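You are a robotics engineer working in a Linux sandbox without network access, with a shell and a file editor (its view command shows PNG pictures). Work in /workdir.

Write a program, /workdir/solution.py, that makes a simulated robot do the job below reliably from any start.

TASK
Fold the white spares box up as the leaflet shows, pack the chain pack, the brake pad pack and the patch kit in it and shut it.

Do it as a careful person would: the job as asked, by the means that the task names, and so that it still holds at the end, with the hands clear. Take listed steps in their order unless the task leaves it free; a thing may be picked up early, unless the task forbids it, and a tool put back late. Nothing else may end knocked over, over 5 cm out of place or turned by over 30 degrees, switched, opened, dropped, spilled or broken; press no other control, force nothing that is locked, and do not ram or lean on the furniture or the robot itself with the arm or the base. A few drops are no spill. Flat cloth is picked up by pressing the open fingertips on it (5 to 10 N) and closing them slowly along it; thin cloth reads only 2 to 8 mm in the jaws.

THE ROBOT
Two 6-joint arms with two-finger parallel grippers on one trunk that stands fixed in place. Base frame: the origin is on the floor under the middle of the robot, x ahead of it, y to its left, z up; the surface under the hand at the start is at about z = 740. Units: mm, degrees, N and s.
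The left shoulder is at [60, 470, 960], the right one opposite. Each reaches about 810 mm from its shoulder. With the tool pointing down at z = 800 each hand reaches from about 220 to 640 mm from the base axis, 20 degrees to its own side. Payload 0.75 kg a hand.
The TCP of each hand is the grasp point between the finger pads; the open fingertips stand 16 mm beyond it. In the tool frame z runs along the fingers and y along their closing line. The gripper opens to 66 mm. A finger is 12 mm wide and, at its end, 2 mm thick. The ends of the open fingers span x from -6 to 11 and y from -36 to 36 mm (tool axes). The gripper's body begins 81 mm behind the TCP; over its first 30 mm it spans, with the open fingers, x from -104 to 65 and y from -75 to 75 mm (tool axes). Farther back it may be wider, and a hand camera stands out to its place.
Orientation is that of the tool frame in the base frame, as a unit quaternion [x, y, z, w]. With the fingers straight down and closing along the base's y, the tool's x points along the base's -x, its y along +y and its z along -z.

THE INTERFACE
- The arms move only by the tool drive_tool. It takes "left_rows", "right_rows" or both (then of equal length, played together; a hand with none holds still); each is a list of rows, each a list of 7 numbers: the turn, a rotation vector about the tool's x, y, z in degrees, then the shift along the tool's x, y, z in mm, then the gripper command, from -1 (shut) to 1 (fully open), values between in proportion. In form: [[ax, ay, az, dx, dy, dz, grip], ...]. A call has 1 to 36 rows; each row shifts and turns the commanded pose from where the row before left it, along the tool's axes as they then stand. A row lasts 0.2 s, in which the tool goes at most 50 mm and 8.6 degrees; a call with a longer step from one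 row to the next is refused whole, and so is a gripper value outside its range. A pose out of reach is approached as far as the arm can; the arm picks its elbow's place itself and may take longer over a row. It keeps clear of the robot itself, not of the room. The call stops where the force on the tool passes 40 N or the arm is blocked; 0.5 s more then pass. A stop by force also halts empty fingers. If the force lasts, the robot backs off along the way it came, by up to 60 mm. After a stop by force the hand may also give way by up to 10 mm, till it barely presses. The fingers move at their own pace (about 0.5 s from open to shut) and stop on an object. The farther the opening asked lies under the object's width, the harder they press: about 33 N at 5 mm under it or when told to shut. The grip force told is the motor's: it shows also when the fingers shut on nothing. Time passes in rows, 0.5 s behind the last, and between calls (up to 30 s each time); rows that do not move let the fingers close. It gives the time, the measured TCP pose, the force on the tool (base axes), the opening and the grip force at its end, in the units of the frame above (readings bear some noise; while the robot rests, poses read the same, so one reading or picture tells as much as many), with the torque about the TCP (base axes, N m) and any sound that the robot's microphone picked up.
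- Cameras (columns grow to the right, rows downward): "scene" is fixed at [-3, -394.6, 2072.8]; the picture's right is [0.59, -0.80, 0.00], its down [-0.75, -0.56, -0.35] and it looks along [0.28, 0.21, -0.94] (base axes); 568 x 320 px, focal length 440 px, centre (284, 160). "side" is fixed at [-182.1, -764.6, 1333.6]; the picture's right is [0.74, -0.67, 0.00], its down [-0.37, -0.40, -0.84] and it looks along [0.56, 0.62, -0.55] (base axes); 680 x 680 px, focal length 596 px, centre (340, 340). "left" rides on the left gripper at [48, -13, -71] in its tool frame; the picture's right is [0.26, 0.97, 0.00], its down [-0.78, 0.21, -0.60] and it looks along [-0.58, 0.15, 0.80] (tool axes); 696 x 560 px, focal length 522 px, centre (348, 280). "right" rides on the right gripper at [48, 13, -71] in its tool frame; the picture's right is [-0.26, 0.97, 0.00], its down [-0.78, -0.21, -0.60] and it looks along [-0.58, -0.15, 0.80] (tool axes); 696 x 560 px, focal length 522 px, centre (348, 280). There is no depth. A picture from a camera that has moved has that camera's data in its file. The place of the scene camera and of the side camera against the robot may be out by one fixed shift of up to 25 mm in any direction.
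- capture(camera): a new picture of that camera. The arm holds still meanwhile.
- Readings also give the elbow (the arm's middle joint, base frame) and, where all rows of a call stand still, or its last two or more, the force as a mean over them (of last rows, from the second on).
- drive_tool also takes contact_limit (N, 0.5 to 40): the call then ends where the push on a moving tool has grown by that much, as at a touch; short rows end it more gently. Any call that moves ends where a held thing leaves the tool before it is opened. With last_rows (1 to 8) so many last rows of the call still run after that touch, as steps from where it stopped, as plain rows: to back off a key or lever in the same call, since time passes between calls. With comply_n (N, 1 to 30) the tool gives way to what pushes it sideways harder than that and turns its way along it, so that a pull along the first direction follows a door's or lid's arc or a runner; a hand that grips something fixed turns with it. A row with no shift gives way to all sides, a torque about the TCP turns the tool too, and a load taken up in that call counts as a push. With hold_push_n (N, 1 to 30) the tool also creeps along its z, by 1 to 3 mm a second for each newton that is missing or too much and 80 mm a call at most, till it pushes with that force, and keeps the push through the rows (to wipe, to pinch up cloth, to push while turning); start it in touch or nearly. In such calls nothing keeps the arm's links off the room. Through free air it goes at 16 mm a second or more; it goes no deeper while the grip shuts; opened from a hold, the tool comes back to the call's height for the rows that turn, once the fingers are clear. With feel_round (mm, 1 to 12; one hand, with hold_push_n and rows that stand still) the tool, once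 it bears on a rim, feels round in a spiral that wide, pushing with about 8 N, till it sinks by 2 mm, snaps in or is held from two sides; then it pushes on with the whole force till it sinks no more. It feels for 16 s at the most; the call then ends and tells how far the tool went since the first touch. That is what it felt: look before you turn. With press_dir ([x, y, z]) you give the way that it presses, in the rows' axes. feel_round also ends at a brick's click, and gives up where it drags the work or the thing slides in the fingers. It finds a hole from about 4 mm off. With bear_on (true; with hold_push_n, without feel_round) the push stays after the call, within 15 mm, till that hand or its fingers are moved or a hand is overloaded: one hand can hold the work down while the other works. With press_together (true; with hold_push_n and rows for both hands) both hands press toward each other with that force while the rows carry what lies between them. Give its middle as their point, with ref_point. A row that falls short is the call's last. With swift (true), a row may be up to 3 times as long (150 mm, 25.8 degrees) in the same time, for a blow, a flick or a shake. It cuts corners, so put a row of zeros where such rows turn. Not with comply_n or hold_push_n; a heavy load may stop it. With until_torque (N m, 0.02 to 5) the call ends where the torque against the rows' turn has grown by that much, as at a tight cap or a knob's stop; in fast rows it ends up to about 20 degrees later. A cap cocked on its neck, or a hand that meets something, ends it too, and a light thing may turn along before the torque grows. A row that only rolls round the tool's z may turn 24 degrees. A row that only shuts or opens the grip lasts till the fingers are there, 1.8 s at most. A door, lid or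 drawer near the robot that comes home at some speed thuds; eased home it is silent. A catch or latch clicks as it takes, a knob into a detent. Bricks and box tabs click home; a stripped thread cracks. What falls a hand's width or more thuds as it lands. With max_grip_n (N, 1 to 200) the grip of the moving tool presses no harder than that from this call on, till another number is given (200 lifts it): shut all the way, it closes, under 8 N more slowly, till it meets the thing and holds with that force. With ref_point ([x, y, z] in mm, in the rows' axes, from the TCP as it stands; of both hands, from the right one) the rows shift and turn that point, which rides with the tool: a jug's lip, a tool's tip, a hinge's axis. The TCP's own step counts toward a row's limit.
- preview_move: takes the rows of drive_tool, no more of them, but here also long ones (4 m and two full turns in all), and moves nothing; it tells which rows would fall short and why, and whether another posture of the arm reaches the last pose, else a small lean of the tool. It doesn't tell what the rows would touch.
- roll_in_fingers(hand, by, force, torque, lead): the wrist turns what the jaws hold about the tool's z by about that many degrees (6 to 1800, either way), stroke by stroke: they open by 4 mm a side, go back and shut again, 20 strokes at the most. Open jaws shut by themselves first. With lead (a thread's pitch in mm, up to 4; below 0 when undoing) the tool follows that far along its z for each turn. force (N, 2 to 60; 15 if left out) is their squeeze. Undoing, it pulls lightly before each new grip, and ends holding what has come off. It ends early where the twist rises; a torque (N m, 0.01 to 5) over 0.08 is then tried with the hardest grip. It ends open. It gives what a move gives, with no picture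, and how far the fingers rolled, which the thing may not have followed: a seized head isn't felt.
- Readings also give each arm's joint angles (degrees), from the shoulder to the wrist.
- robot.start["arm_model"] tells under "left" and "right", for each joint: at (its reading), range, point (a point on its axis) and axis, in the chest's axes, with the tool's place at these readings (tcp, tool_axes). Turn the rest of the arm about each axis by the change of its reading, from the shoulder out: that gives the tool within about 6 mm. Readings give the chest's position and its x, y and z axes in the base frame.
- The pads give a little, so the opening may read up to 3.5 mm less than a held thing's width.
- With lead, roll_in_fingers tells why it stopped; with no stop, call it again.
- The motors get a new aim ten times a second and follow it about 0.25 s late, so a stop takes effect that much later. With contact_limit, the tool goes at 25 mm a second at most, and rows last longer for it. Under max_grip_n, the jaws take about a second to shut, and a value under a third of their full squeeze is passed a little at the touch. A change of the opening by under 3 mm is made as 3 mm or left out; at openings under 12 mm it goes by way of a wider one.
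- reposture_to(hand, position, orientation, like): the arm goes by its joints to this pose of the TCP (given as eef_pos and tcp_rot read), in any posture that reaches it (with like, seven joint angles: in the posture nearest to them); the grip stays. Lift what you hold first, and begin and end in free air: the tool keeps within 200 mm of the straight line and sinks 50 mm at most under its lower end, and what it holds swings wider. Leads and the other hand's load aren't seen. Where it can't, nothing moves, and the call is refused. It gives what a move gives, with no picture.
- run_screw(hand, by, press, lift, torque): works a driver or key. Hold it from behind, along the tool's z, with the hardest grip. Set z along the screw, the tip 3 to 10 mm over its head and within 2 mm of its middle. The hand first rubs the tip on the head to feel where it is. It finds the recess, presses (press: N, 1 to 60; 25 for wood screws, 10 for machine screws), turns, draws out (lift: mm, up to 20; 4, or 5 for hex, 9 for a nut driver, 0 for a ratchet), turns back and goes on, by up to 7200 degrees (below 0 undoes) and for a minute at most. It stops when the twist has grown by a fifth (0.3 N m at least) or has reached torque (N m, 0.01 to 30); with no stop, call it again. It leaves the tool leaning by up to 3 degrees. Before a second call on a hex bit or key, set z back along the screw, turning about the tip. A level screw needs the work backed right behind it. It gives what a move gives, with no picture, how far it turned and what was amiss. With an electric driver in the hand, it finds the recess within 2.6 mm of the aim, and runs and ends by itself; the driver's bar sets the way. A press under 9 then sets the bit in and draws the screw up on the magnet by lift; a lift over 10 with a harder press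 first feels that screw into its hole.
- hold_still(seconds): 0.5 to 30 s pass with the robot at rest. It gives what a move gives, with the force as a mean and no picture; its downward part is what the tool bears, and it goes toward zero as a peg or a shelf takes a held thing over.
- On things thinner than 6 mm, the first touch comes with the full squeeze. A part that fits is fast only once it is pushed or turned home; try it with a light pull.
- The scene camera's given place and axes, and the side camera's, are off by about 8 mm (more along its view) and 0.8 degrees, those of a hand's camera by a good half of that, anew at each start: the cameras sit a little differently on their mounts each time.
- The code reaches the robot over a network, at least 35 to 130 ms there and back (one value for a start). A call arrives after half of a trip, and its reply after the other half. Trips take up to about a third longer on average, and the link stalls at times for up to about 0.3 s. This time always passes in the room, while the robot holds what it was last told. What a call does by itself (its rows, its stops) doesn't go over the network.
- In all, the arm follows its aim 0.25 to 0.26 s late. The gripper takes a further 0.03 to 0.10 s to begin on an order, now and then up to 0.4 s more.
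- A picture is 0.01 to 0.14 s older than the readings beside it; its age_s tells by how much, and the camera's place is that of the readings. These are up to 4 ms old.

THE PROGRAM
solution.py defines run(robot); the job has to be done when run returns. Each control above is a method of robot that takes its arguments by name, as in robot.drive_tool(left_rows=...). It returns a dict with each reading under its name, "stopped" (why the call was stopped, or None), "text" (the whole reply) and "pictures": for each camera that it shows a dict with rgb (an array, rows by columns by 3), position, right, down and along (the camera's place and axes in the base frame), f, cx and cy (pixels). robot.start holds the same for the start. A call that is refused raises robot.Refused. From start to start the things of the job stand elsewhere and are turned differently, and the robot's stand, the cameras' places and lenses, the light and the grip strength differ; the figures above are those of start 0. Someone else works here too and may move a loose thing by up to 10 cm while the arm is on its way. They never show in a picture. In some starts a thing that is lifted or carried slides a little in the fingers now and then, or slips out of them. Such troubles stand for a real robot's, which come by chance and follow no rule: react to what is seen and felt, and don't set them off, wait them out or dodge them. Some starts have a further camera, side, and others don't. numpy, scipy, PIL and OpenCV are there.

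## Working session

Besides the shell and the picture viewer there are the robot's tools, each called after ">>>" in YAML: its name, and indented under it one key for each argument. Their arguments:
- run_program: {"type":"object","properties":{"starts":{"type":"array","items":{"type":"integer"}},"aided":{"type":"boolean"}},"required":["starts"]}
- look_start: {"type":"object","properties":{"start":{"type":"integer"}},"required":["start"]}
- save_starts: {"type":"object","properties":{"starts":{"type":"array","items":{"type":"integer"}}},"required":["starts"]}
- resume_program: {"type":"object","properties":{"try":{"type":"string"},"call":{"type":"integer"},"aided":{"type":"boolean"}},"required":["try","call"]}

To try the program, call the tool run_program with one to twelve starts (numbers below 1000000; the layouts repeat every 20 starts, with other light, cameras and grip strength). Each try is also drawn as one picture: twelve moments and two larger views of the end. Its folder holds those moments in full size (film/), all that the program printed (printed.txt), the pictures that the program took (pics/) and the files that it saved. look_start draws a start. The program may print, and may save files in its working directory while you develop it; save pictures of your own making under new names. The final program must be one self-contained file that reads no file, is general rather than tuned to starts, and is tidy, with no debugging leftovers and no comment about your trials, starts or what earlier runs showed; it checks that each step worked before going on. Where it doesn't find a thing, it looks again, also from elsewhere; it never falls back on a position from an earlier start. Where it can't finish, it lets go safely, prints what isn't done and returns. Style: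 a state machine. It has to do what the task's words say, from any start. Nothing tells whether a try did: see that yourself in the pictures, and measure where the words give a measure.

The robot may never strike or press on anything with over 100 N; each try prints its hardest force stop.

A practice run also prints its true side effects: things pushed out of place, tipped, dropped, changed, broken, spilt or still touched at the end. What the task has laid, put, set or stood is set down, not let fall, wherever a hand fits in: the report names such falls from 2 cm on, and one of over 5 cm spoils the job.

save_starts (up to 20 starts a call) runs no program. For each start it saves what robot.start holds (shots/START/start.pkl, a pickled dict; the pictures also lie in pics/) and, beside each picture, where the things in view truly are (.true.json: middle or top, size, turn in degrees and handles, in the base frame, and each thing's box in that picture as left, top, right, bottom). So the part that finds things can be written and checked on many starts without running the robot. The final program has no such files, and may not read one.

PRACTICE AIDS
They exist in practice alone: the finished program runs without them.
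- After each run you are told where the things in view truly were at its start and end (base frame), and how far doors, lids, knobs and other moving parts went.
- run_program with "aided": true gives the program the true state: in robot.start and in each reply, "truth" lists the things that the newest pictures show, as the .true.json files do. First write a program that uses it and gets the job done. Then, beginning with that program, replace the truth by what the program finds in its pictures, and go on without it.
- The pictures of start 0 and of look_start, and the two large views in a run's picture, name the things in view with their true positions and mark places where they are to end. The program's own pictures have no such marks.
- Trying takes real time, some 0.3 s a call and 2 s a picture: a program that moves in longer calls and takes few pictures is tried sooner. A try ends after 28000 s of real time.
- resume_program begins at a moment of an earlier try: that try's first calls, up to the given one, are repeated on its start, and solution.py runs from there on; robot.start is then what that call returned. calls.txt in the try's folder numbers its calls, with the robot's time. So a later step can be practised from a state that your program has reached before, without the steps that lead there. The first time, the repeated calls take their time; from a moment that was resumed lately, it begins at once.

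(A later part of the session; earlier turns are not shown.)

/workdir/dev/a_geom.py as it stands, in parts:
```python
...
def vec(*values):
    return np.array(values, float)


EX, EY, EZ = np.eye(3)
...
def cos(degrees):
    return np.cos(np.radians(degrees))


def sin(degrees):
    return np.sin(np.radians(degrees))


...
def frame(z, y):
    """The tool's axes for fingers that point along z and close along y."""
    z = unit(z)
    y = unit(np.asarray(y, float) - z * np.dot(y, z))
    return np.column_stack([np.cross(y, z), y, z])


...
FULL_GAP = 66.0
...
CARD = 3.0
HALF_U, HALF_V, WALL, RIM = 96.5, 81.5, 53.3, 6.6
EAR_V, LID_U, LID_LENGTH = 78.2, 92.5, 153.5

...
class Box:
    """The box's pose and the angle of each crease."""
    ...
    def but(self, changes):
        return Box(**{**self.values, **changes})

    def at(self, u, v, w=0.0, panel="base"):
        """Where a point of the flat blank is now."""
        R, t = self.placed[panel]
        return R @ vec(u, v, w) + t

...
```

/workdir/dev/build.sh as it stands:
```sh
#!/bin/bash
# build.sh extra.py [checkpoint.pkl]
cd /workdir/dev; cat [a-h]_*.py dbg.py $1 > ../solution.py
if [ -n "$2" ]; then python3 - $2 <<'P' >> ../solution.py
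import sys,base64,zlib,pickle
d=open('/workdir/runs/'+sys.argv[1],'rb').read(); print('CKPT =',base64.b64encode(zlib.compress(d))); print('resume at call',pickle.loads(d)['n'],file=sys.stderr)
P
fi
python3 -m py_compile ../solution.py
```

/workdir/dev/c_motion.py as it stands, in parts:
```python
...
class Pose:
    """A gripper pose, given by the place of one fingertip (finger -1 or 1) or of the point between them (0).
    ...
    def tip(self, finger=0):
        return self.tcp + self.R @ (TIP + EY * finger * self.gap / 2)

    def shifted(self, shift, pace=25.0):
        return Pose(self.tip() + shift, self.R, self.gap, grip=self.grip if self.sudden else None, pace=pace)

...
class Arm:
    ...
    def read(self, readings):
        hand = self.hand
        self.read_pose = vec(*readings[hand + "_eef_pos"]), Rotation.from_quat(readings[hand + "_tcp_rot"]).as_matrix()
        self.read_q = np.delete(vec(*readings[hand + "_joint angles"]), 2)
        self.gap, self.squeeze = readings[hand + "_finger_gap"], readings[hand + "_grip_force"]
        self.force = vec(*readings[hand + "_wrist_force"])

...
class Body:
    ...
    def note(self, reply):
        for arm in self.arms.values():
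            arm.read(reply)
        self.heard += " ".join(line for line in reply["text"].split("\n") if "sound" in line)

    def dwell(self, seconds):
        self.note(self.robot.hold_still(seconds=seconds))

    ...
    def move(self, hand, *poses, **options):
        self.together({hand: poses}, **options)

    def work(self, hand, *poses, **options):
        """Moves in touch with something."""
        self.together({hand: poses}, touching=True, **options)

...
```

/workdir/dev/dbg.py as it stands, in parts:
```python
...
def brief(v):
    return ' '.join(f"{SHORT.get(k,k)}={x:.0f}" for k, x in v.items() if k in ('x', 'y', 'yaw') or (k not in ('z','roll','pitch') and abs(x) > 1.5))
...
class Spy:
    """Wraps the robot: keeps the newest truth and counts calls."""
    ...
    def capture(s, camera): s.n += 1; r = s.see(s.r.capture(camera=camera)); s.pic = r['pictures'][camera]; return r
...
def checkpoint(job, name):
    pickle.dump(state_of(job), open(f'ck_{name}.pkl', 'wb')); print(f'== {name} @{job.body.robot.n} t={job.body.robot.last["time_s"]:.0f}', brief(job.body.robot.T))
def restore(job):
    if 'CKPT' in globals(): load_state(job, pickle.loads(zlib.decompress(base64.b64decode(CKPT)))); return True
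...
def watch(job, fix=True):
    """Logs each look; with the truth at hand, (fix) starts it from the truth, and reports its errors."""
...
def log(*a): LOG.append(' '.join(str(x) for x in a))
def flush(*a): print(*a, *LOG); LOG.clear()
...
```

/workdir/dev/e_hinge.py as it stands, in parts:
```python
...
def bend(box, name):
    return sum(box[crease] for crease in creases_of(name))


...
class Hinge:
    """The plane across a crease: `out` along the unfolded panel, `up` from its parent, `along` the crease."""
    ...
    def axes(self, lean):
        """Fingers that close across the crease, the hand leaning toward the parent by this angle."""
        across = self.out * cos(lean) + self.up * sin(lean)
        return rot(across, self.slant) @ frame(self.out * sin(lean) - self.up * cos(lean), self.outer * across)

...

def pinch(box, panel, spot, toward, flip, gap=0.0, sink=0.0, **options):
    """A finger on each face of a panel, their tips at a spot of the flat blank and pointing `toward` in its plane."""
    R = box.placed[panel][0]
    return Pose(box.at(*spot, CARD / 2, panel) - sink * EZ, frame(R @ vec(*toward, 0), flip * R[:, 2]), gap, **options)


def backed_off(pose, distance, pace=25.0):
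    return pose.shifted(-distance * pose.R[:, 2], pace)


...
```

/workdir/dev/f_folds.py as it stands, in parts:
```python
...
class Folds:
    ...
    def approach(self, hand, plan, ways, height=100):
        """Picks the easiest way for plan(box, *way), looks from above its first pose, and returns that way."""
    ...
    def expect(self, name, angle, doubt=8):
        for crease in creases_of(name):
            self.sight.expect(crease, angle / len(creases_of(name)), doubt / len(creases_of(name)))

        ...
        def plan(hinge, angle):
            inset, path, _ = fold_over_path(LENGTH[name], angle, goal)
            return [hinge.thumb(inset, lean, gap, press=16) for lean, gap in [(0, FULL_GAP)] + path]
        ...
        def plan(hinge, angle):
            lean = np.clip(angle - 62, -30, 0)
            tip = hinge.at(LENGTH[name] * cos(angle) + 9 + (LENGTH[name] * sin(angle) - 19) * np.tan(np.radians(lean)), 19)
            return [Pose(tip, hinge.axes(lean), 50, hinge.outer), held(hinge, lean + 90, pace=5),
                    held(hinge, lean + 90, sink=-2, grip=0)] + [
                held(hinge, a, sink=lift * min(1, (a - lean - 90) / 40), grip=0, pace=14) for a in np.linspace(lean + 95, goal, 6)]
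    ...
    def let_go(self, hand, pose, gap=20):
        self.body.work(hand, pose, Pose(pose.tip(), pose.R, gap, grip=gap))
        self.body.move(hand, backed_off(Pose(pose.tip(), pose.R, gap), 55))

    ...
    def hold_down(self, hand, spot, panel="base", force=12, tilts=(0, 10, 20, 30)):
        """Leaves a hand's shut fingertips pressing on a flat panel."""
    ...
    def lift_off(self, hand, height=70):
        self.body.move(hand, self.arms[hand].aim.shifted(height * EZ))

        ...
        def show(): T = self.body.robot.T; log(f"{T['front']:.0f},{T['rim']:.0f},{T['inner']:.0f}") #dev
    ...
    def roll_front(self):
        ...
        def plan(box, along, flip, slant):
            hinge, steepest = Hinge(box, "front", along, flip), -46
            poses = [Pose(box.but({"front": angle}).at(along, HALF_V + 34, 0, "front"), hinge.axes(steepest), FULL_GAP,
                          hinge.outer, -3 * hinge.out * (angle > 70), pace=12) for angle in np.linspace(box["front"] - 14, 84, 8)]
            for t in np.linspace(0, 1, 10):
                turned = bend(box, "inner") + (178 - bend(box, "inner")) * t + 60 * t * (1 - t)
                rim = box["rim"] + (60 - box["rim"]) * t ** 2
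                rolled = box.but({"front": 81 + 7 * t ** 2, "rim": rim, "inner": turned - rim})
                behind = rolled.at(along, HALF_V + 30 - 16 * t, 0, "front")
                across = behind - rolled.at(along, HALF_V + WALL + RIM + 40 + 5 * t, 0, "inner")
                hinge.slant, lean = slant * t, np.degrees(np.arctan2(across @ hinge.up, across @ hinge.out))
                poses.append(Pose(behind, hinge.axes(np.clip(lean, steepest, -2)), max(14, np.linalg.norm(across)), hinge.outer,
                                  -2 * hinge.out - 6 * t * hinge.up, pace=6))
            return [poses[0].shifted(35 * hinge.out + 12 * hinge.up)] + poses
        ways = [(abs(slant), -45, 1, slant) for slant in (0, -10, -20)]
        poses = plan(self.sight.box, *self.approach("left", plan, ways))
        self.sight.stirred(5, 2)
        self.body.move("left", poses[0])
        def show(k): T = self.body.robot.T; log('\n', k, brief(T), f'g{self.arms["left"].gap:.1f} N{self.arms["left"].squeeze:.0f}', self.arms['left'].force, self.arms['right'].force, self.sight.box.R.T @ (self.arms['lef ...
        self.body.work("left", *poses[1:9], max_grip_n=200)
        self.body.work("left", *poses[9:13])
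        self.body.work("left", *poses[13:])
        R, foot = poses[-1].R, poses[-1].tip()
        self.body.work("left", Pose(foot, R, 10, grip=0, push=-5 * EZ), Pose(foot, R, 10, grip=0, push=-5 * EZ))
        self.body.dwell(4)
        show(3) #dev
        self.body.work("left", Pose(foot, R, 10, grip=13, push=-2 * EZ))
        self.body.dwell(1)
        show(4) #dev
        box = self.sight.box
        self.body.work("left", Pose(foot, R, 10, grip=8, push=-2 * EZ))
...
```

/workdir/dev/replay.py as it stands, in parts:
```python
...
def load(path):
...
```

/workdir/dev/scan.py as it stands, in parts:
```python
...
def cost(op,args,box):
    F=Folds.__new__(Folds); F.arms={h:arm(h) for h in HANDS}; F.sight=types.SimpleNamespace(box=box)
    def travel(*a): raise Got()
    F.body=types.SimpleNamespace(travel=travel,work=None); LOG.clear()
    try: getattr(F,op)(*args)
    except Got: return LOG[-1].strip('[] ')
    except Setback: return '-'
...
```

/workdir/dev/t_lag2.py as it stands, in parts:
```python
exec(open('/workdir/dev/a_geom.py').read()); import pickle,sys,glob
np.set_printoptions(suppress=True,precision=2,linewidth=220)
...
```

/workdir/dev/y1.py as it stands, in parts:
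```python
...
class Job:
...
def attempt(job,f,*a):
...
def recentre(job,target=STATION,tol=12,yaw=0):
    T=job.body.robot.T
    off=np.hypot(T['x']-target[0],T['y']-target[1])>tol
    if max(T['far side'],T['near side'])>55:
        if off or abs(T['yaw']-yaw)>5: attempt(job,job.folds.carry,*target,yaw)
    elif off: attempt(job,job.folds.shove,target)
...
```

```bash
cd /workdir/dev; python3 - <<'E'
s=open('f_folds.py').read()
i=s.index('        R, foot = poses[-1].R, poses[-1].tip()')
s=s[:i]+'''        show(0); self.body.robot.capture(camera='right') #dev
        box = self.sight.box
        def astride(height, lean, gap, **options):
            hinge = Hinge(box, "front", *way)
            return Pose(hinge.at(CARD / 2, height), hinge.axes(lean), gap, hinge.outer, **options)
        self.body.work("left", astride(8, -8, 36, pace=5), astride(4, -4, 40, pace=3, push=-3 * EZ), astride(4, -4, 40, pace=3))
        show(1) #dev
        self.body.work("left", astride(6, -2, 30, pace=3), astride(6, -2, 24, grip=0, pace=3), astride(6, -2, 24, grip=0, pace=3))
        show(2) #dev
        for k in range(3):
            for lean in (-18, -2):
                self.body.work("left", astride(8, lean, self.arms["left"].gap, grip=0, pace=6))
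                show(lean) #dev
            if self.body.heard: break
        self.body.robot.capture(camera='right') #dev
        self.let_go("left", astride(8, -2, 10, grip=0), 24)
'''
s=s.replace('''        ways = [(abs(slant), -45, 1, slant) for slant in (0, -10, -20)]
        poses = plan(self.sight.box, *self.approach("left", plan, ways))''','''        ways = [(abs(slant), -20, 1, slant) for slant in (0, -10, -20)]
        way = self.approach("left", plan, ways)
        poses = plan(self.sight.box, *way)''')
s=s.replace('''rim = box["rim"] + (60 - box["rim"]) * t ** 2''','''rim = box["rim"] + (90 - box["rim"]) * t''').replace('(178 - bend(box, "inner")) * t + 60 * t','(155 - bend(box, "inner")) * t + 40 * t')
open('f_folds.py','w').write(s)
E
./build.sh y1.py 047_start0/ck_front.pkl
```

```text
resume at call 218
```

>>> resume_program:
  try: "047_start0"
  call: 218
  aided: true

```text
start 0: the program ran to its end; ended at 610 s after 22 calls; force stops 0; side effects: none; picture: runs/049_start0/film.png
truly, at the start (base frame, mm): white spares box middle [374.0, -262.0, 741.0], turned -176.0 degrees; chain pack middle [496.0, 101.0, 759.0], turned -104.0 degrees; white spares box inside top [374.0, -264.0, 743.0], turned -176.0 degrees; brake pad pack middle [411.0, 125.0, 758.0], turned -108.0 degrees; patch kit middle [329.0, 148.0, 758.0], turned -111.0 degrees; spares board middle [411.0, 125.0, 744.0], turned -106.0 degrees; white spares box front wall middle [367.0, -154.0, 741.0], turned to -0.0 degrees (shut 90.0, open 0.0); white spares box left side middle [497.0, -254.0, 741.0], turned to 0.0 degrees (shut 90.0, open 0.0); white spares box back wall middle [381.0, -370.0, 741.0], turned to -0.0 degrees (shut 90.0, open 0.0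); white spares box right side middle [251.0, -271.0, 741.0], turned to 0.0 degrees (shut 90.0, open 0.0); white spares box wall top middle [365.0, -124.0, 741.0], turned to -0.0 degrees (shut 90.0, open 0.0); white spares box inner wall middle [363.0, -95.0, 741.0], turned to -0.0 degrees (shut 90.0, open 0.0); white spares box left front ear middle [489.0, -146.0, 741.0], turned to -0.0 degrees (shut 90.0, open 0.0); white spares box left back ear middle [504.0, -361.0, 741.0], turned to 0.0 degrees (shut 90.0, open 0.0); white spares box right front ear middle [244.0, -163.0, 741.0], turned to -0.0 degrees (shut 90.0, open 0.0); white spares box right back ear middle [259.0, -378.0, 741.0], turned to 0.0 degrees (shut 90.0, open 0.0)
truly, at the end (base frame, mm): white spares box middle [341.0, -133.0, 742.0], turned 177.0 degrees; chain pack middle [496.0, 101.0, 759.0], turned -104.0 degrees; white spares box inside top [341.0, -135.0, 743.0], turned 177.0 degrees; brake pad pack middle [411.0, 125.0, 758.0], turned -108.0 degrees; patch kit middle [329.0, 148.0, 758.0], turned -111.0 degrees; white spares box left back ear middle [405.0, -220.0, 768.0], turned to 80.5 degrees (shut 90.0, open 0.0); white spares box right back ear middle [270.0, -212.0, 768.0], turned to 81.4 degrees (shut 90.0, open 0.0); white spares box back wall middle [336.0, -241.0, 741.0], turned to -0.0 degrees (shut 90.0, open 0.0); white spares box left side middle [438.0, -138.0, 768.0], turned to 90.0 degrees (shut 90.0, open 0.0); white spares box wall top middle [346.0, -55.0, 795.0], turned to 87.8 degrees (shut 90.0, open 0.0); white spares box right side middle [245.0, -128.0, 768.0], turned to 89.9 degrees (shut 90.0, open 0.0); white spares box inner wall middle [345.0, -59.0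, 769.0], turned to 91.4 degrees (shut 90.0, open 0.0); white spares box front wall middle [346.0, -51.0, 768.0], turned to 89.5 degrees (shut 90.0, open 0.0); white spares box lid middle [330.0, -344.0, 741.0], turned to -0.0 degrees (shut 90.0, open 0.0); white spares box left lid wing middle [442.0, -353.0, 742.0], turned to 0.3 degrees (shut 90.0, open 0.0); white spares box right lid wing middle [218.0, -342.0, 742.0], turned to 0.1 degrees (shut 90.0, open 0.0)
truly, parts that move: white spares box front wall turns from 90 (shut) to 0 (open) degrees: -0 at the start, -0 to 91 on the way, 89.5 at the end; white spares box left side turns from 90 (shut) to 0 (open) degrees: 0 at the start, 0 to 90.3 on the way, 90 at the end; white spares box back wall turns from 90 (shut) to 0 (open) degrees: -0 at the start, -0.2 to -0 on the way, -0 at the end; white spares box right side turns from 90 (shut) to 0 (open) degrees: 0 at the start, 0 to 90.3 on the way, 89.9 at the end; white spares box wall top turns from 90 (shut) to 0 (open) degrees: -0 at the start, -0 to 127.9 on the way, 87.8 at the end; white spares box inner wall turns from 90 (shut) to 0 (open) degrees: -0 at the start, -0 to 107.5 on the way, 91.4 at the end; white spares box left front ear turns from 90 (shut) to 0 (open) degrees: -0 at the start, -0 to 104.7 on the way, 89.6 at the end; white spares box left back ear turns from 90 (shut) to 0 (open) degrees: 0 at the start, 0 to 89.1 on the way, 80.5 at the end
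[102 -20 1 -10 ] 
 0 x=344 y=-134 yaw=-3 front=90 FS=90 NS=90 rim=98 inner=53 FFE=92 FBE=81 NFE=92 NBE=81 g29.4 N4 [ 3.5 -2.9  6.3] [-2.4 -4.4 23. ] [-18.5  67.8  19.5]  
 1 x=344 y=-134 yaw=-3 front=90 FS=90 NS=90 rim=98 inner=46 FFE=90 FBE=81 NFE=90 NBE=81 g39.5 N3 [-4.3 11.6  2.1] [-2.7 -5.  23.5] [-21.4  63.7   5.8]  
 2 x=344 y=-134 yaw=-3 front=89 FS=90 NS=90 rim=90 inner=72 FFE=90 FBE=81 NFE=90 NBE=81 g23.8 N26 [ 3.9 -7.  -1. ] [-2.8 -6.  24.4] [-21.7  70.3   5.3]  
 -18 x=344 y=-134 yaw=-3 front=89 FS=90 NS=90 rim=70 inner=101 FFE=90 FBE=81 NFE=90 NBE=81 g17.8 N33 [  7.3 -12.4  -6.8] [-3.3 -3.5 21.9] [-21.3  73.7   4.8]  
 -2 x=343 y=-132 yaw=-3 front=90 FS=90 NS=90 rim=71 inner=104 FFE=90 FBE=81 NFE=90 NBE=81 g12.9 N26 [-5.9 14.6  1.4] [-4.4 -3.8 20.7] [-21.4  75.6   5.3]  
 -18 x=343 y=-131 yaw=-3 front=90 FS=90 NS=90 rim=71 inner=108 FFE=90 FBE=81 NFE=90 NBE=81 g18.2 N32 [  7.1 -15.5  -6.1] [-1.8 -0.8 20. ] [-21.2  73.1   5. ]  
 -2 x=343 y=-130 yaw=-3 front=90 FS=90 NS=90 rim=83 inner=96 FFE=90 FBE=80 NFE=90 NBE=81 g9.4 N32 [-8.  20.5  3.2] [-2.3 -3.4 21.7] [-20.2  77.7   4.5]  
 -18 x=343 y=-130 yaw=-3 front=89 FS=90 NS=90 rim=84 inner=95 FFE=90 FBE=80 NFE=90 NBE=81 g18.2 N32 [  7.7 -16.4  -6.2] [-2.8  0.5 18.9] [-20.7  73.    5.4]  
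 -2 x=343 y=-130 yaw=-3 front=90 FS=90 NS=90 rim=88 inner=93 FFE=90 FBE=80 NFE=90 NBE=81 g8.8 N30 [-8.2 20.5  4.2] [-1.7 -2.2 21.5] [-19.6  78.3   4.4] 
== rolled @240 t=610 x=341 y=-133 yaw=-3 front=90 FS=90 NS=90 rim=88 inner=91 FFE=90 FBE=80 NFE=90 NBE=81
```

```bash
cd /workdir/dev
cd ../runs/049_start0; ls pics | tail; python3 -c "
from PIL import Image
import glob
a=Image.open(sorted(glob.glob('pics/*side.png'))[-1]).crop((200,280,600,600)).resize((800,640),Image.LANCZOS)
b=Image.open(sorted(glob.glob('pics/*right.png'))[-1])
W=Image.new('RGB',(1496,640)); W.paste(a,(0,0)); W.paste(b,(800,0)); W.save('/tmp/a.png')"; python3 -c "
import pickle; d=pickle.load(open('/workdir/shots/0/start.pkl','rb')); print(d.keys()); print(d['text'][-900:])"
```

```text
268_left.json
268_left.png
273_right.json
273_right.png
283_right.json
283_right.png
289_side.json
289_side.png
dict_keys(['stopped', 'text', 'time_s', 'left_eef_pos', 'left_tcp_rot', 'left_wrist_force', 'left_wrist_torque', 'left_finger_gap', 'left_grip_force', 'left_joint angles', 'left_elbow', 'right_eef_pos', 'right_tcp_rot', 'right_wrist_force', 'right_wrist_torque', 'right_finger_gap', 'right_grip_force', 'right_joint angles', 'right_elbow', 'chest position', 'chest axes', 'pictures', 'arm_model'])
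time_s: 0.0
left_eef_pos: [346.4, 66.1, 985.9]
left_tcp_rot: [0.001, 1.0, 0.009, -0.006]
left_wrist_force: [0.5, 0.2, 1.2]
left_wrist_torque: [0.0, -0.03, -0.04]
left_finger_gap: 66.1
left_grip_force: 0.1
left_joint angles: [54.7, 29.5, 0.0, 61.6, 0.0, 90.1, 54.5]
left_elbow: [175.0, 307.0, 1192.1]
right_eef_pos: [386.0, -259.4, 995.7]
right_tcp_rot: [-0.002, 1.0, -0.005, -0.009]
right_wrist_force: [0.6, 0.3, 0.1]
right_wrist_torque: [-0.03, 0.0, 0.01]
right_finger_gap: 66.1
right_grip_force: 0.1
right_joint angles: [32.9, 7.3, 0.0, 93.1, 0.0, 80.7, 32.6]
right_elbow: [142.0, -416.9, 1249.8]
chest position: [-0.1, -0.0, 960.0]
chest axes: [[1.0, 0.0, 0.0], [0.0, 1.0, 0.0], [0.0, 0.0, 1.0]]
```

View /tmp/a.png

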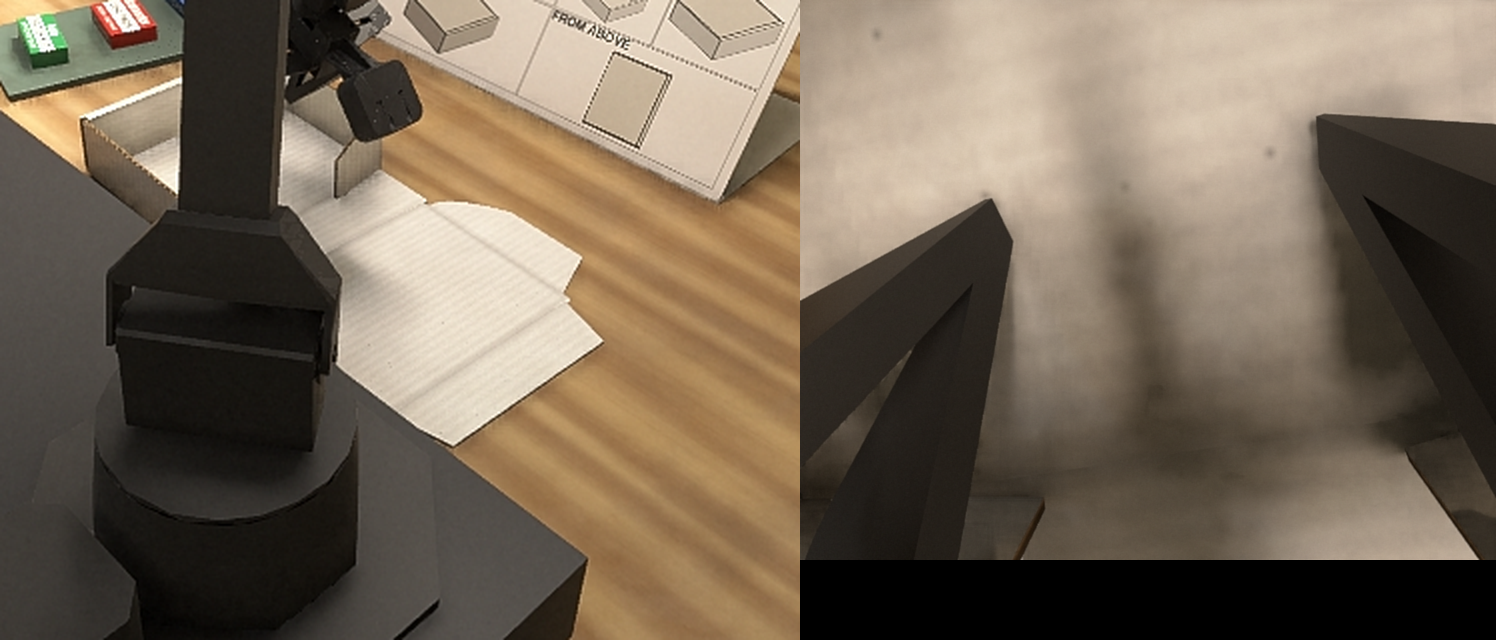

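```bash
cd /workdir/dev
cat > s1.py <<'E'
exec(open('scan.py').read())
base={'far side':90,'near side':90,'front':90,'rim':90,'inner':90,**{f'{a} {b} ear':88 for a in('far','near') for b in ('front','back')}}
b2={**base,'far wing':42,'near wing':42,'flap':42}
for x in (360,390,420):
  for y in (-135,-190):
    for yaw in (-30,-15,0,15,30):
        p={'x':x,'y':y,'yaw':yaw}; B=Box(**base,**p)
        far=max(B.at(138,-265)[0],B.at(138,-191)[0],B.at(76,-334)[0],B.at(98,83)[0]); near=min(B.at(-138,-265)[0],B.at(-76,-334)[0],B.at(-98,83)[0])
        print(x,y,yaw,f'{near:.0f}-{far:.0f}',' | '.join(cost(op,a,Box(**b,**p)).ljust(14) for b,op,*a in [(base,'thumb_stroke','far wing'),(b2,'fold_over','far wing',155),(base,'thumb_stroke','near wing'),(b2,'fold_over','near wing',155),(base,'thumb_stroke','flap')]))
E
python3 s1.py
```

```text
360 -135 -30 108-486 100 17 -1 0    | 84 17 -1 0     | -              | -              | 112 -30 -1 -10
360 -135 -15 158-476 115 17 -1 0    | 101 17 -1 0    | -              | -              | 60 0 -1 0     
360 -135 0 222-498 141 17 -1 -10  | 123 17 -1 -10  | -              | 38 -17 -1 0    | 57 0 -1 0     
360 -135 15 244-562 156 17 -1 -10  | 133 17 -1 -10  | 36 -17 -1 0    | 30 -17 -1 0    | 55 0 -1 0     
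360 -135 30 234-612 135 17 1 10    | 109 17 1 10    | 40 -17 1 0     | 32 -17 1 0     | 53 0 -1 0     
360 -190 -30 108-486 120 17 -1 0    | 102 17 -1 0    | -              | -              | 110 -30 -1 -10
360 -190 -15 158-476 141 17 -1 -10  | 125 17 -1 -10  | -              | -              | 65 0 -1 0     
360 -190 0 222-498 154 17 -1 -10  | 137 17 -1 -10  | -              | 35 -17 -1 0    | 62 0 -1 0     
360 -190 15 244-562 153 17 1 10    | 130 17 1 10    | 39 -17 1 0     | 31 -17 1 0     | 59 0 -1 0     
360 -190 30 234-612 129 17 1 10    | 107 17 1 0     | 44 -17 1 0     | 35 -17 1 0     | 59 0 -1 0     
390 -135 -30 138-516 98 17 -1 0     | 83 17 -1 0     | -              | -              | 65 -30 -1 0   
390 -135 -15 188-506 113 17 -1 0    | 98 17 -1 0     | -              | -              | 57 0 -1 0     
390 -135 0 252-528 140 17 -1 -10  | 120 17 -1 -10  | 48 -17 -1 0    | 37 -17 -1 0    | 55 0 -1 0     
390 -135 15 274-592 142 17 1 0     | 131 17 -1 -10  | 35 -17 -1 0    | 29 -17 -1 0    | 52 0 -1 0     
390 -135 30 264-642 -              | 85 17 1 0      | 40 -17 1 0     | 32 -17 1 0     | 51 0 -1 0     
390 -190 -30 138-516 112 17 -1 0    | 98 17 -1 0     | -              | -              | 72 -30 -1 0   
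390 -190 -15 188-506 139 17 -1 -10  | 122 17 -1 -10  | -              | -              | 61 0 -1 0     
390 -190 0 252-528 151 17 -1 -10  | 132 17 -1 -10  | 43 -17 -1 0    | 33 -17 -1 0    | 58 0 -1 0     
390 -190 15 274-592 148 17 1 10    | 122 17 1 10    | 38 -17 1 0     | 31 -17 1 0     | 56 0 -1 0     
390 -190 30 264-642 128 17 1 0     | 75 17 1 0      | 43 -17 1 0     | 34 -17 1 0     | 56 0 -1 0     
420 -135 -30 168-546 96 17 -1 0     | 80 17 -1 0     | -              | -              | 52 0 -1 0     
420 -135 -15 218-536 111 17 -1 0    | 94 17 -1 0     | -              | 44 -17 -1 0    | 54 0 -1 0     
420 -135 0 282-558 138 17 -1 -10  | 116 17 -1 -10  | 45 -17 -1 0    | 35 -17 -1 0    | 52 0 -1 0     
420 -135 15 304-622 142 17 1 0     | 116 17 1 0     | 34 -17 -1 0    | 28 -17 -1 0    | 49 0 -1 0     
420 -135 30 294-672 -              | 91 17 -1 0     | 41 -17 1 0     | 33 -17 1 0     | 48 0 -1 0     
420 -190 -30 168-546 109 17 -1 0    | 94 17 -1 0     | -              | -              | 59 0 -1 0     
420 -190 -15 218-536 136 17 -1 -10  | 119 17 -1 -10  | -              | 41 -17 -1 0    | 58 0 -1 0     
420 -190 0 282-558 149 17 -1 -10  | 127 17 -1 -10  | 41 -17 -1 0    | 32 -17 -1 0    | 55 0 -1 0     
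420 -190 15 304-622 143 17 1 10    | 115 17 1 10    | 38 -17 1 0     | 31 -17 1 0     | 53 0 -1 0     
420 -190 30 294-672 271 17 -1 -10  | 62 17 -1 0     | 43 -17 1 0     | 34 -17 1 0     | 53 0 -1 0     
```

```bash
cd /workdir/dev; python3 - <<'E'
s=open('f_folds.py').read()
s+='''
    def behind_lid(self, plan, ways=((0, 1, 0), (0, -1, 0), (20, 1, 15), (20, -1, 15), (20, 1, -15), (20, -1, -15))):
        """Poses of the right hand, leaning back, with its lower fingertip at the points that plan(box) gives with their gaps."""
        def poses(box, flip, slant):
            hinge = Hinge(box, "back", 0, flip, slant)
            return [Pose(point, hinge.axes(-41), gap, hinge.outer, pace=pace) for point, gap, pace in plan(box)]
        return poses(self.sight.box, *self.approach("right", poses, list(ways)))

    def raise_lid(self):
        """A finger goes under the flap and swings the lid up, which bends the back wall as far as the sides."""
        def plan(box):
            arc = [(swung(box, angle).at(0, FLAP_V - 16, 0, "flap"), FULL_GAP, 16) for angle in np.linspace(0, 112, 15)]
            return [(box.at(0, FLAP_V - 60, 14), FULL_GAP, 25), (box.at(0, FLAP_V - 48, 4), FULL_GAP, 6),
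                    (box.at(0, FLAP_V - 18, 5), FULL_GAP, 8)] + arc[1:]
        poses = self.behind_lid(plan)
        self.body.move("right", *poses[:2])
        self.sight.expect("back", 52, 8)
        self.sight.expect("lid", 8, 8)
        self.body.work("right", *poses[2:9], max_grip_n=200)
        log(brief(self.body.robot.T)) #dev
        self.body.work("right", *poses[9:])
        self.body.dwell(8)
        log(brief(self.body.robot.T)); self.body.robot.capture(camera='side') #dev
        self.body.work("right", *poses[-2:-10:-1])
        self.body.move("right", backed_off(poses[-9], 45))

    def lower_lid(self, along=45):
        """Swings the lid forward until its wings are between the sides, and holds it there."""
        def plan(box):
            first = box["back"] + box["lid"] - 14
            return [(swung(box, angle).at(along, FLAP_V + 18, 0, "lid"), np.interp(angle, (115, 140), (FULL_GAP, 20)), 14)
                    for angle in np.linspace(first, 148, 14)]
        poses = self.behind_lid(plan)
        self.body.move("right", backed_off(poses[0], 50), poses[0])
        self.sight.expect("back", 89, 2)
        self.sight.expect("lid", 58, 4)
        self.body.work("right", *poses[1:9], max_grip_n=200)
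        log(brief(self.body.robot.T)) #dev
        self.body.work("right", *poses[9:])
        log(brief(self.body.robot.T)); self.body.robot.capture(camera='side') #dev

    def tuck_flap(self, along=-35):
        """The left fingertips take the lid over by its flap, and fold that in while the right hand backs the box."""
        def plan(box, flip, lean):
            R = frame(-box.v * sin(lean) - EZ * cos(lean), flip * box.u)
            rest = box["flap"]
            path = [(box["lid"] - 6, rest, 0), (63, rest + 8, 1), (64, (rest + 112) / 2, 3), (66, 108, 6), (72, 108, 6), (78, 104, 6)]
            return [Pose(box.but({"lid": lid, "flap": flap}).at(along, FLAP_V - 24, 0, "flap"), R, 24, push=-push * box.v - 2 * EZ * (push > 0), pace=6)
                    for lid, flap, push in path]
        poses = plan(self.sight.box, *self.approach("left", plan, [(abs(lean - 38), flip, lean) for flip in (1, -1) for lean in (30, 38)], 50))
        def show(k): T = self.body.robot.T; log('\\n', k, brief(T), self.arms['left'].force, self.arms['right'].force, self.body.heard); self.body.robot.capture(camera='side') #dev
        self.body.move("left", poses[0])
        self.body.work("left", poses[1])
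        show(1) #dev
        box, R = self.sight.box, self.arms["right"].aim.R
        stop = Pose(box.at(along, -HALF_V - 3, 38), R, 0, pace=5)
        self.body.move("right", self.arms["right"].aim.shifted(25 * EZ), stop.shifted(85 * EZ - 25 * box.v), stop.shifted(-15 * box.v))
        self.body.work("right", stop)
        show(2) #dev
        self.body.work("left", *poses[2:4])
        show(3) #dev
        self.body.work("left", *poses[4:])
        show(4) #dev
        self.sight.expect("lid", 80, 4)
        self.sight.expect("flap", 98, 4)
        self.body.move("left", poses[-1].shifted(25 * box.v + 8 * EZ, 10), poses[-1].shifted(25 * box.v + 60 * EZ))
        show(5) #dev
        top = Pose(box.at(along, 50, WALL + CARD), poses[0].R, 24, pace=8)
        self.body.move("left", top.shifted(55 * EZ))
        self.body.work("left", top, Pose(top.tip(), top.R, 24, push=-10 * EZ))
        self.body.dwell(5)
        show(6) #dev
        self.body.move("left", top.shifted(60 * EZ))
        self.body.move("right", stop.shifted(-30 * box.v), stop.shifted(-30 * box.v + 100 * EZ))
        self.body.dwell(5)
        show(7) #dev
'''
open('f_folds.py','w').write(s)
s=open('e_hinge.py').read()
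s=s.replace('''def pinch(''','''def swung(box, angle):
    """The box with its lid swung up by this angle: the back wall takes most of it until it stands upright."""
    lid = max(angle - 90, angle / 10)
    return box.but({"back": angle - lid, "lid": lid})


def pinch(''')
open('e_hinge.py','w').write(s)
s=open('a_geom.py').read()
s=s.replace("EAR_V, LID_U, LID_LENGTH = 78.2, 92.5, 153.5","EAR_V, FLAP_V = 78.2, -288.0")
open('a_geom.py','w').write(s)
s=open('c_motion.py').read()
s=s.replace('''if "sound" in line)''','''if re.search("sound|hear|click|thud|microph", line))''')
open('c_motion.py','w').write(s)
E
grep -n "LID_U\|LID_LENGTH" [a-h]_*.py dbg.py
cat y0.py > y1.py; cat >> y1.py <<'E'
def run(robot):
    job=Job(Spy(robot)); watch(job); r=job.body.robot; F=job.folds
    restore(job); T=r.T
    for name,place,yaw,up in (('far wing',vec(400,-140),-18,88),('near wing',vec(400,-140),6,88),('flap',vec(380,-140),0,0)):
        recentre(job,place,25,yaw)
        for k in range(8):
            if T[name]<(36 if up else 25): attempt(job,F.thumb_stroke,name)
            elif T[name]<up: attempt(job,F.fold_over,name,160)
        checkpoint(job,name.replace(' ',''))
    recentre(job,vec(345,-125),10,-3)
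    checkpoint(job,'flaps')
    F.hold_down('left',(0,20),tilts=(20,25)); F.raise_lid(); F.lift_off('left',100); flush()
    checkpoint(job,'raised')
E
./build.sh y1.py 049_start0/ck_rolled.pkl
```

```text
resume at call 240
```

>>> resume_program:
  try: "049_start0"
  call: 240
  aided: true

```text
start 0: the program crashed; ended at 877 s after 98 calls; force stops 0; side effects: none; picture: runs/050_start0/film.png
truly, at the start (base frame, mm): white spares box middle [374.0, -262.0, 741.0], turned -176.0 degrees; chain pack middle [496.0, 101.0, 759.0], turned -104.0 degrees; white spares box inside top [374.0, -264.0, 743.0], turned -176.0 degrees; brake pad pack middle [411.0, 125.0, 758.0], turned -108.0 degrees; patch kit middle [329.0, 148.0, 758.0], turned -111.0 degrees; spares board middle [411.0, 125.0, 744.0], turned -106.0 degrees; white spares box front wall middle [367.0, -154.0, 741.0], turned to -0.0 degrees (shut 90.0, open 0.0); white spares box left side middle [497.0, -254.0, 741.0], turned to 0.0 degrees (shut 90.0, open 0.0); white spares box back wall middle [381.0, -370.0, 741.0], turned to -0.0 degrees (shut 90.0, open 0.0); white spares box right side middle [251.0, -271.0, 741.0], turned to 0.0 degrees (shut 90.0, open 0.0); white spares box wall top middle [365.0, -124.0, 741.0], turned to -0.0 degrees (shut 90.0, open 0.0); white spares box inner wall middle [363.0, -95.0, 741.0], turned to -0.0 degrees (shut 90.0, open 0.0); white spares box left front ear middle [489.0, -146.0, 741.0], turned to -0.0 degrees (shut 90.0, open 0.0); white spares box left back ear middle [504.0, -361.0, 741.0], turned to 0.0 degrees (shut 90.0, open 0.0); white spares box right front ear middle [244.0, -163.0, 741.0], turned to -0.0 degrees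 (shut 90.0, open 0.0); white spares box right back ear middle [259.0, -378.0, 741.0], turned to 0.0 degrees (shut 90.0, open 0.0)
truly, at the end (base frame, mm): white spares box middle [349.0, -125.0, 742.0], turned 177.0 degrees; chain pack middle [496.0, 101.0, 759.0], turned -104.0 degrees; white spares box inside top [349.0, -127.0, 743.0], turned 177.0 degrees; brake pad pack middle [411.0, 125.0, 758.0], turned -108.0 degrees; patch kit middle [329.0, 148.0, 758.0], turned -111.0 degrees; white spares box right side middle [252.0, -120.0, 768.0], turned to 89.9 degrees (shut 90.0, open 0.0); white spares box wall top middle [353.0, -47.0, 795.0], turned to 87.9 degrees (shut 90.0, open 0.0); white spares box right front ear middle [286.0, -43.0, 768.0], turned to 89.6 degrees (shut 90.0, open 0.0); white spares box right back ear middle [277.0, -204.0, 768.0], turned to 81.4 degrees (shut 90.0, open 0.0); white spares box inner wall middle [353.0, -50.0, 769.0], turned to 91.3 degrees (shut 90.0, open 0.0); white spares box front wall middle [353.0, -43.0, 768.0], turned to 89.5 degrees (shut 90.0, open 0.0); white spares box left side middle [445.0, -130.0, 768.0], turned to 90.1 degrees (shut 90.0, open 0.0); white spares box back wall middle [344.0, -233.0, 742.0], turned to -0.0 degrees (shut 90.0, open 0.0); white spares box left back ear middle [412.0, -211.0, 768.0], turned to 80.5 degrees (shut 90.0, open 0.0); white spares box right lid wing middle [248.0, -335.0, 762.0], turned to 95.0 degrees (shut 90.0, open 0.0); spares board middle [411.0, 125.0, 744.0], turned -106.0 degrees
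truly, parts that move: white spares box front wall turns from 90 (shut) to 0 (open) degrees: -0 at the start, -0 to 91 on the way, 89.5 at the end; white spares box left side turns from 90 (shut) to 0 (open) degrees: 0 at the start, 0 to 90.3 on the way, 90.1 at the end; white spares box back wall turns from 90 (shut) to 0 (open) degrees: -0 at the start, -0.2 to 0.1 on the way, -0 at the end; white spares box right side turns from 90 (shut) to 0 (open) degrees: 0 at the start, 0 to 90.3 on the way, 89.9 at the end; white spares box wall top turns from 90 (shut) to 0 (open) degrees: -0 at the start, -0 to 98.3 on the way, 87.9 at the end; white spares box inner wall turns from 90 (shut) to 0 (open) degrees: -0 at the start, -0 to 107.5 on the way, 91.3 at the end; white spares box left front ear turns from 90 (shut) to 0 (open) degrees: -0 at the start, -0 to 104.7 on the way, 89.6 at the end; white spares box left back ear turns from 90 (shut) to 0 (open) degrees: 0 at the start, 0 to 80.9 on the way, 80.5 at the end
95 t=757 x=396 y=-141 yaw=-17 front=90 FS=90 NS=90 rim=88 inner=91 FFE=90 FBE=80 NFE=90 NBE=81 FW=10
carry 400.0 -> x=395 y=-138 yaw=1 front=90 FS=90 NS=90 rim=88 inner=91 FFE=90 FBE=80 NFE=90 NBE=81 FW=10 [13 1 0 1 0 ] <297r NOFIT > g1.8
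thumb near wing -> 26.1 [41 -17 -1 0 ] -0:g?56 0/g56/N10/A-12/F31 58/g49/N6/A-11/F27
thumb near wing -> 54.6 [46 -17 -1 0 ] 26:g?59 26/g57/N9/A-20/F28 109/g30/N0/A-20/F20
fold_ near wing -> 95.1 [36 -17 -1 0 ] a38 pk160 159/g19/N0/A-37/F13
== nearwing @319 t=826 x=398 y=-137 yaw=2 front=90 FS=90 NS=90 rim=88 inner=91 FFE=90 FBE=80 NFE=90 NBE=81 FW=10 NW=95
thumb flap -> 5.4 [54 0 -1 0 ] 0:g?57 0/g56/N10/A-11/F27 5/g42/N0/A-10/F19
thumb flap -> 29.7 [54 0 -1 0 ] 6:g?58 6/g58/N10/A-12/F28 64/g49/N6/A-9/F24
== flap @331 t=862 x=398 y=-135 yaw=2 front=90 FS=90 NS=90 rim=88 inner=91 FFE=90 FBE=80 NFE=90 NBE=81 FW=10 NW=95 flap=30
carry 345.0 -> x=349 y=-125 yaw=-3 front=90 FS=90 NS=90 rim=88 inner=91 FFE=90 FBE=80 NFE=90 NBE=81 FW=10 NW=95 flap=30 [10 -1 0 -1 0 ] <333r NOFIT > g1.8
== flaps @337 t=874 x=349 y=-125 yaw=-3 front=90 FS=90 NS=90 rim=88 inner=91 FFE=90 FBE=80 NFE=90 NBE=81 FW=10 NW=95 flap=30
Traceback (most recent call last):
  File "solution.py", line 1420, in run
    F.hold_down('left',(0,20),tilts=(20,25)); F.raise_lid(); F.lift_off('left',100); flush()
    ~~~~~~~~~~~^^^^^^^^^^^^^^^^^^^^^^^^^^^^^
  File "solution.py", line 1095, in hold_down
    way = self.approach(hand, plan, [(k * 10 + abs(spin) / 3, tilt, spin) for k, tilt in enumerate(tilts) for spin in (0, 90, -90)])
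  File "solution.py", line 952, in approach
    self.body.travel(hand, plan(self.sight.box, *way)[0].shifted(height * EZ), SAFE)
    ~~~~~~~~~~~~~~~~^^^^^^^^^^^^^^^^^^^^^^^^^^^^^^^^^^^^^^^^^^^^^^^^^^^^^^^^^^^^^^^^
  File "solution.py", line 732, in travel
    self.move(hand, *way[1:], pose)
    ~~~~~~~~~^^^^^^^^^^^^^^^^^^^^^^
  File "solution.py", line 714, in move
    self.together({hand: poses}, **options)
    ~~~~~~~~~~~~~^^^^^^^^^^^^^^^^^^^^^^^^^^
  File "solution.py", line 711, in together
    self.play(steps, aims, touching, options)
    ~~~~~~~~~^^^^^^^^^^^^^^^^^^^^^^^^^^^^^^^^
  File "solution.py", line 693, in play
    raise Setback(reply["stopped"] or "a pose is out of reach")
<run_path>.Setback: a pose is out of reach
```

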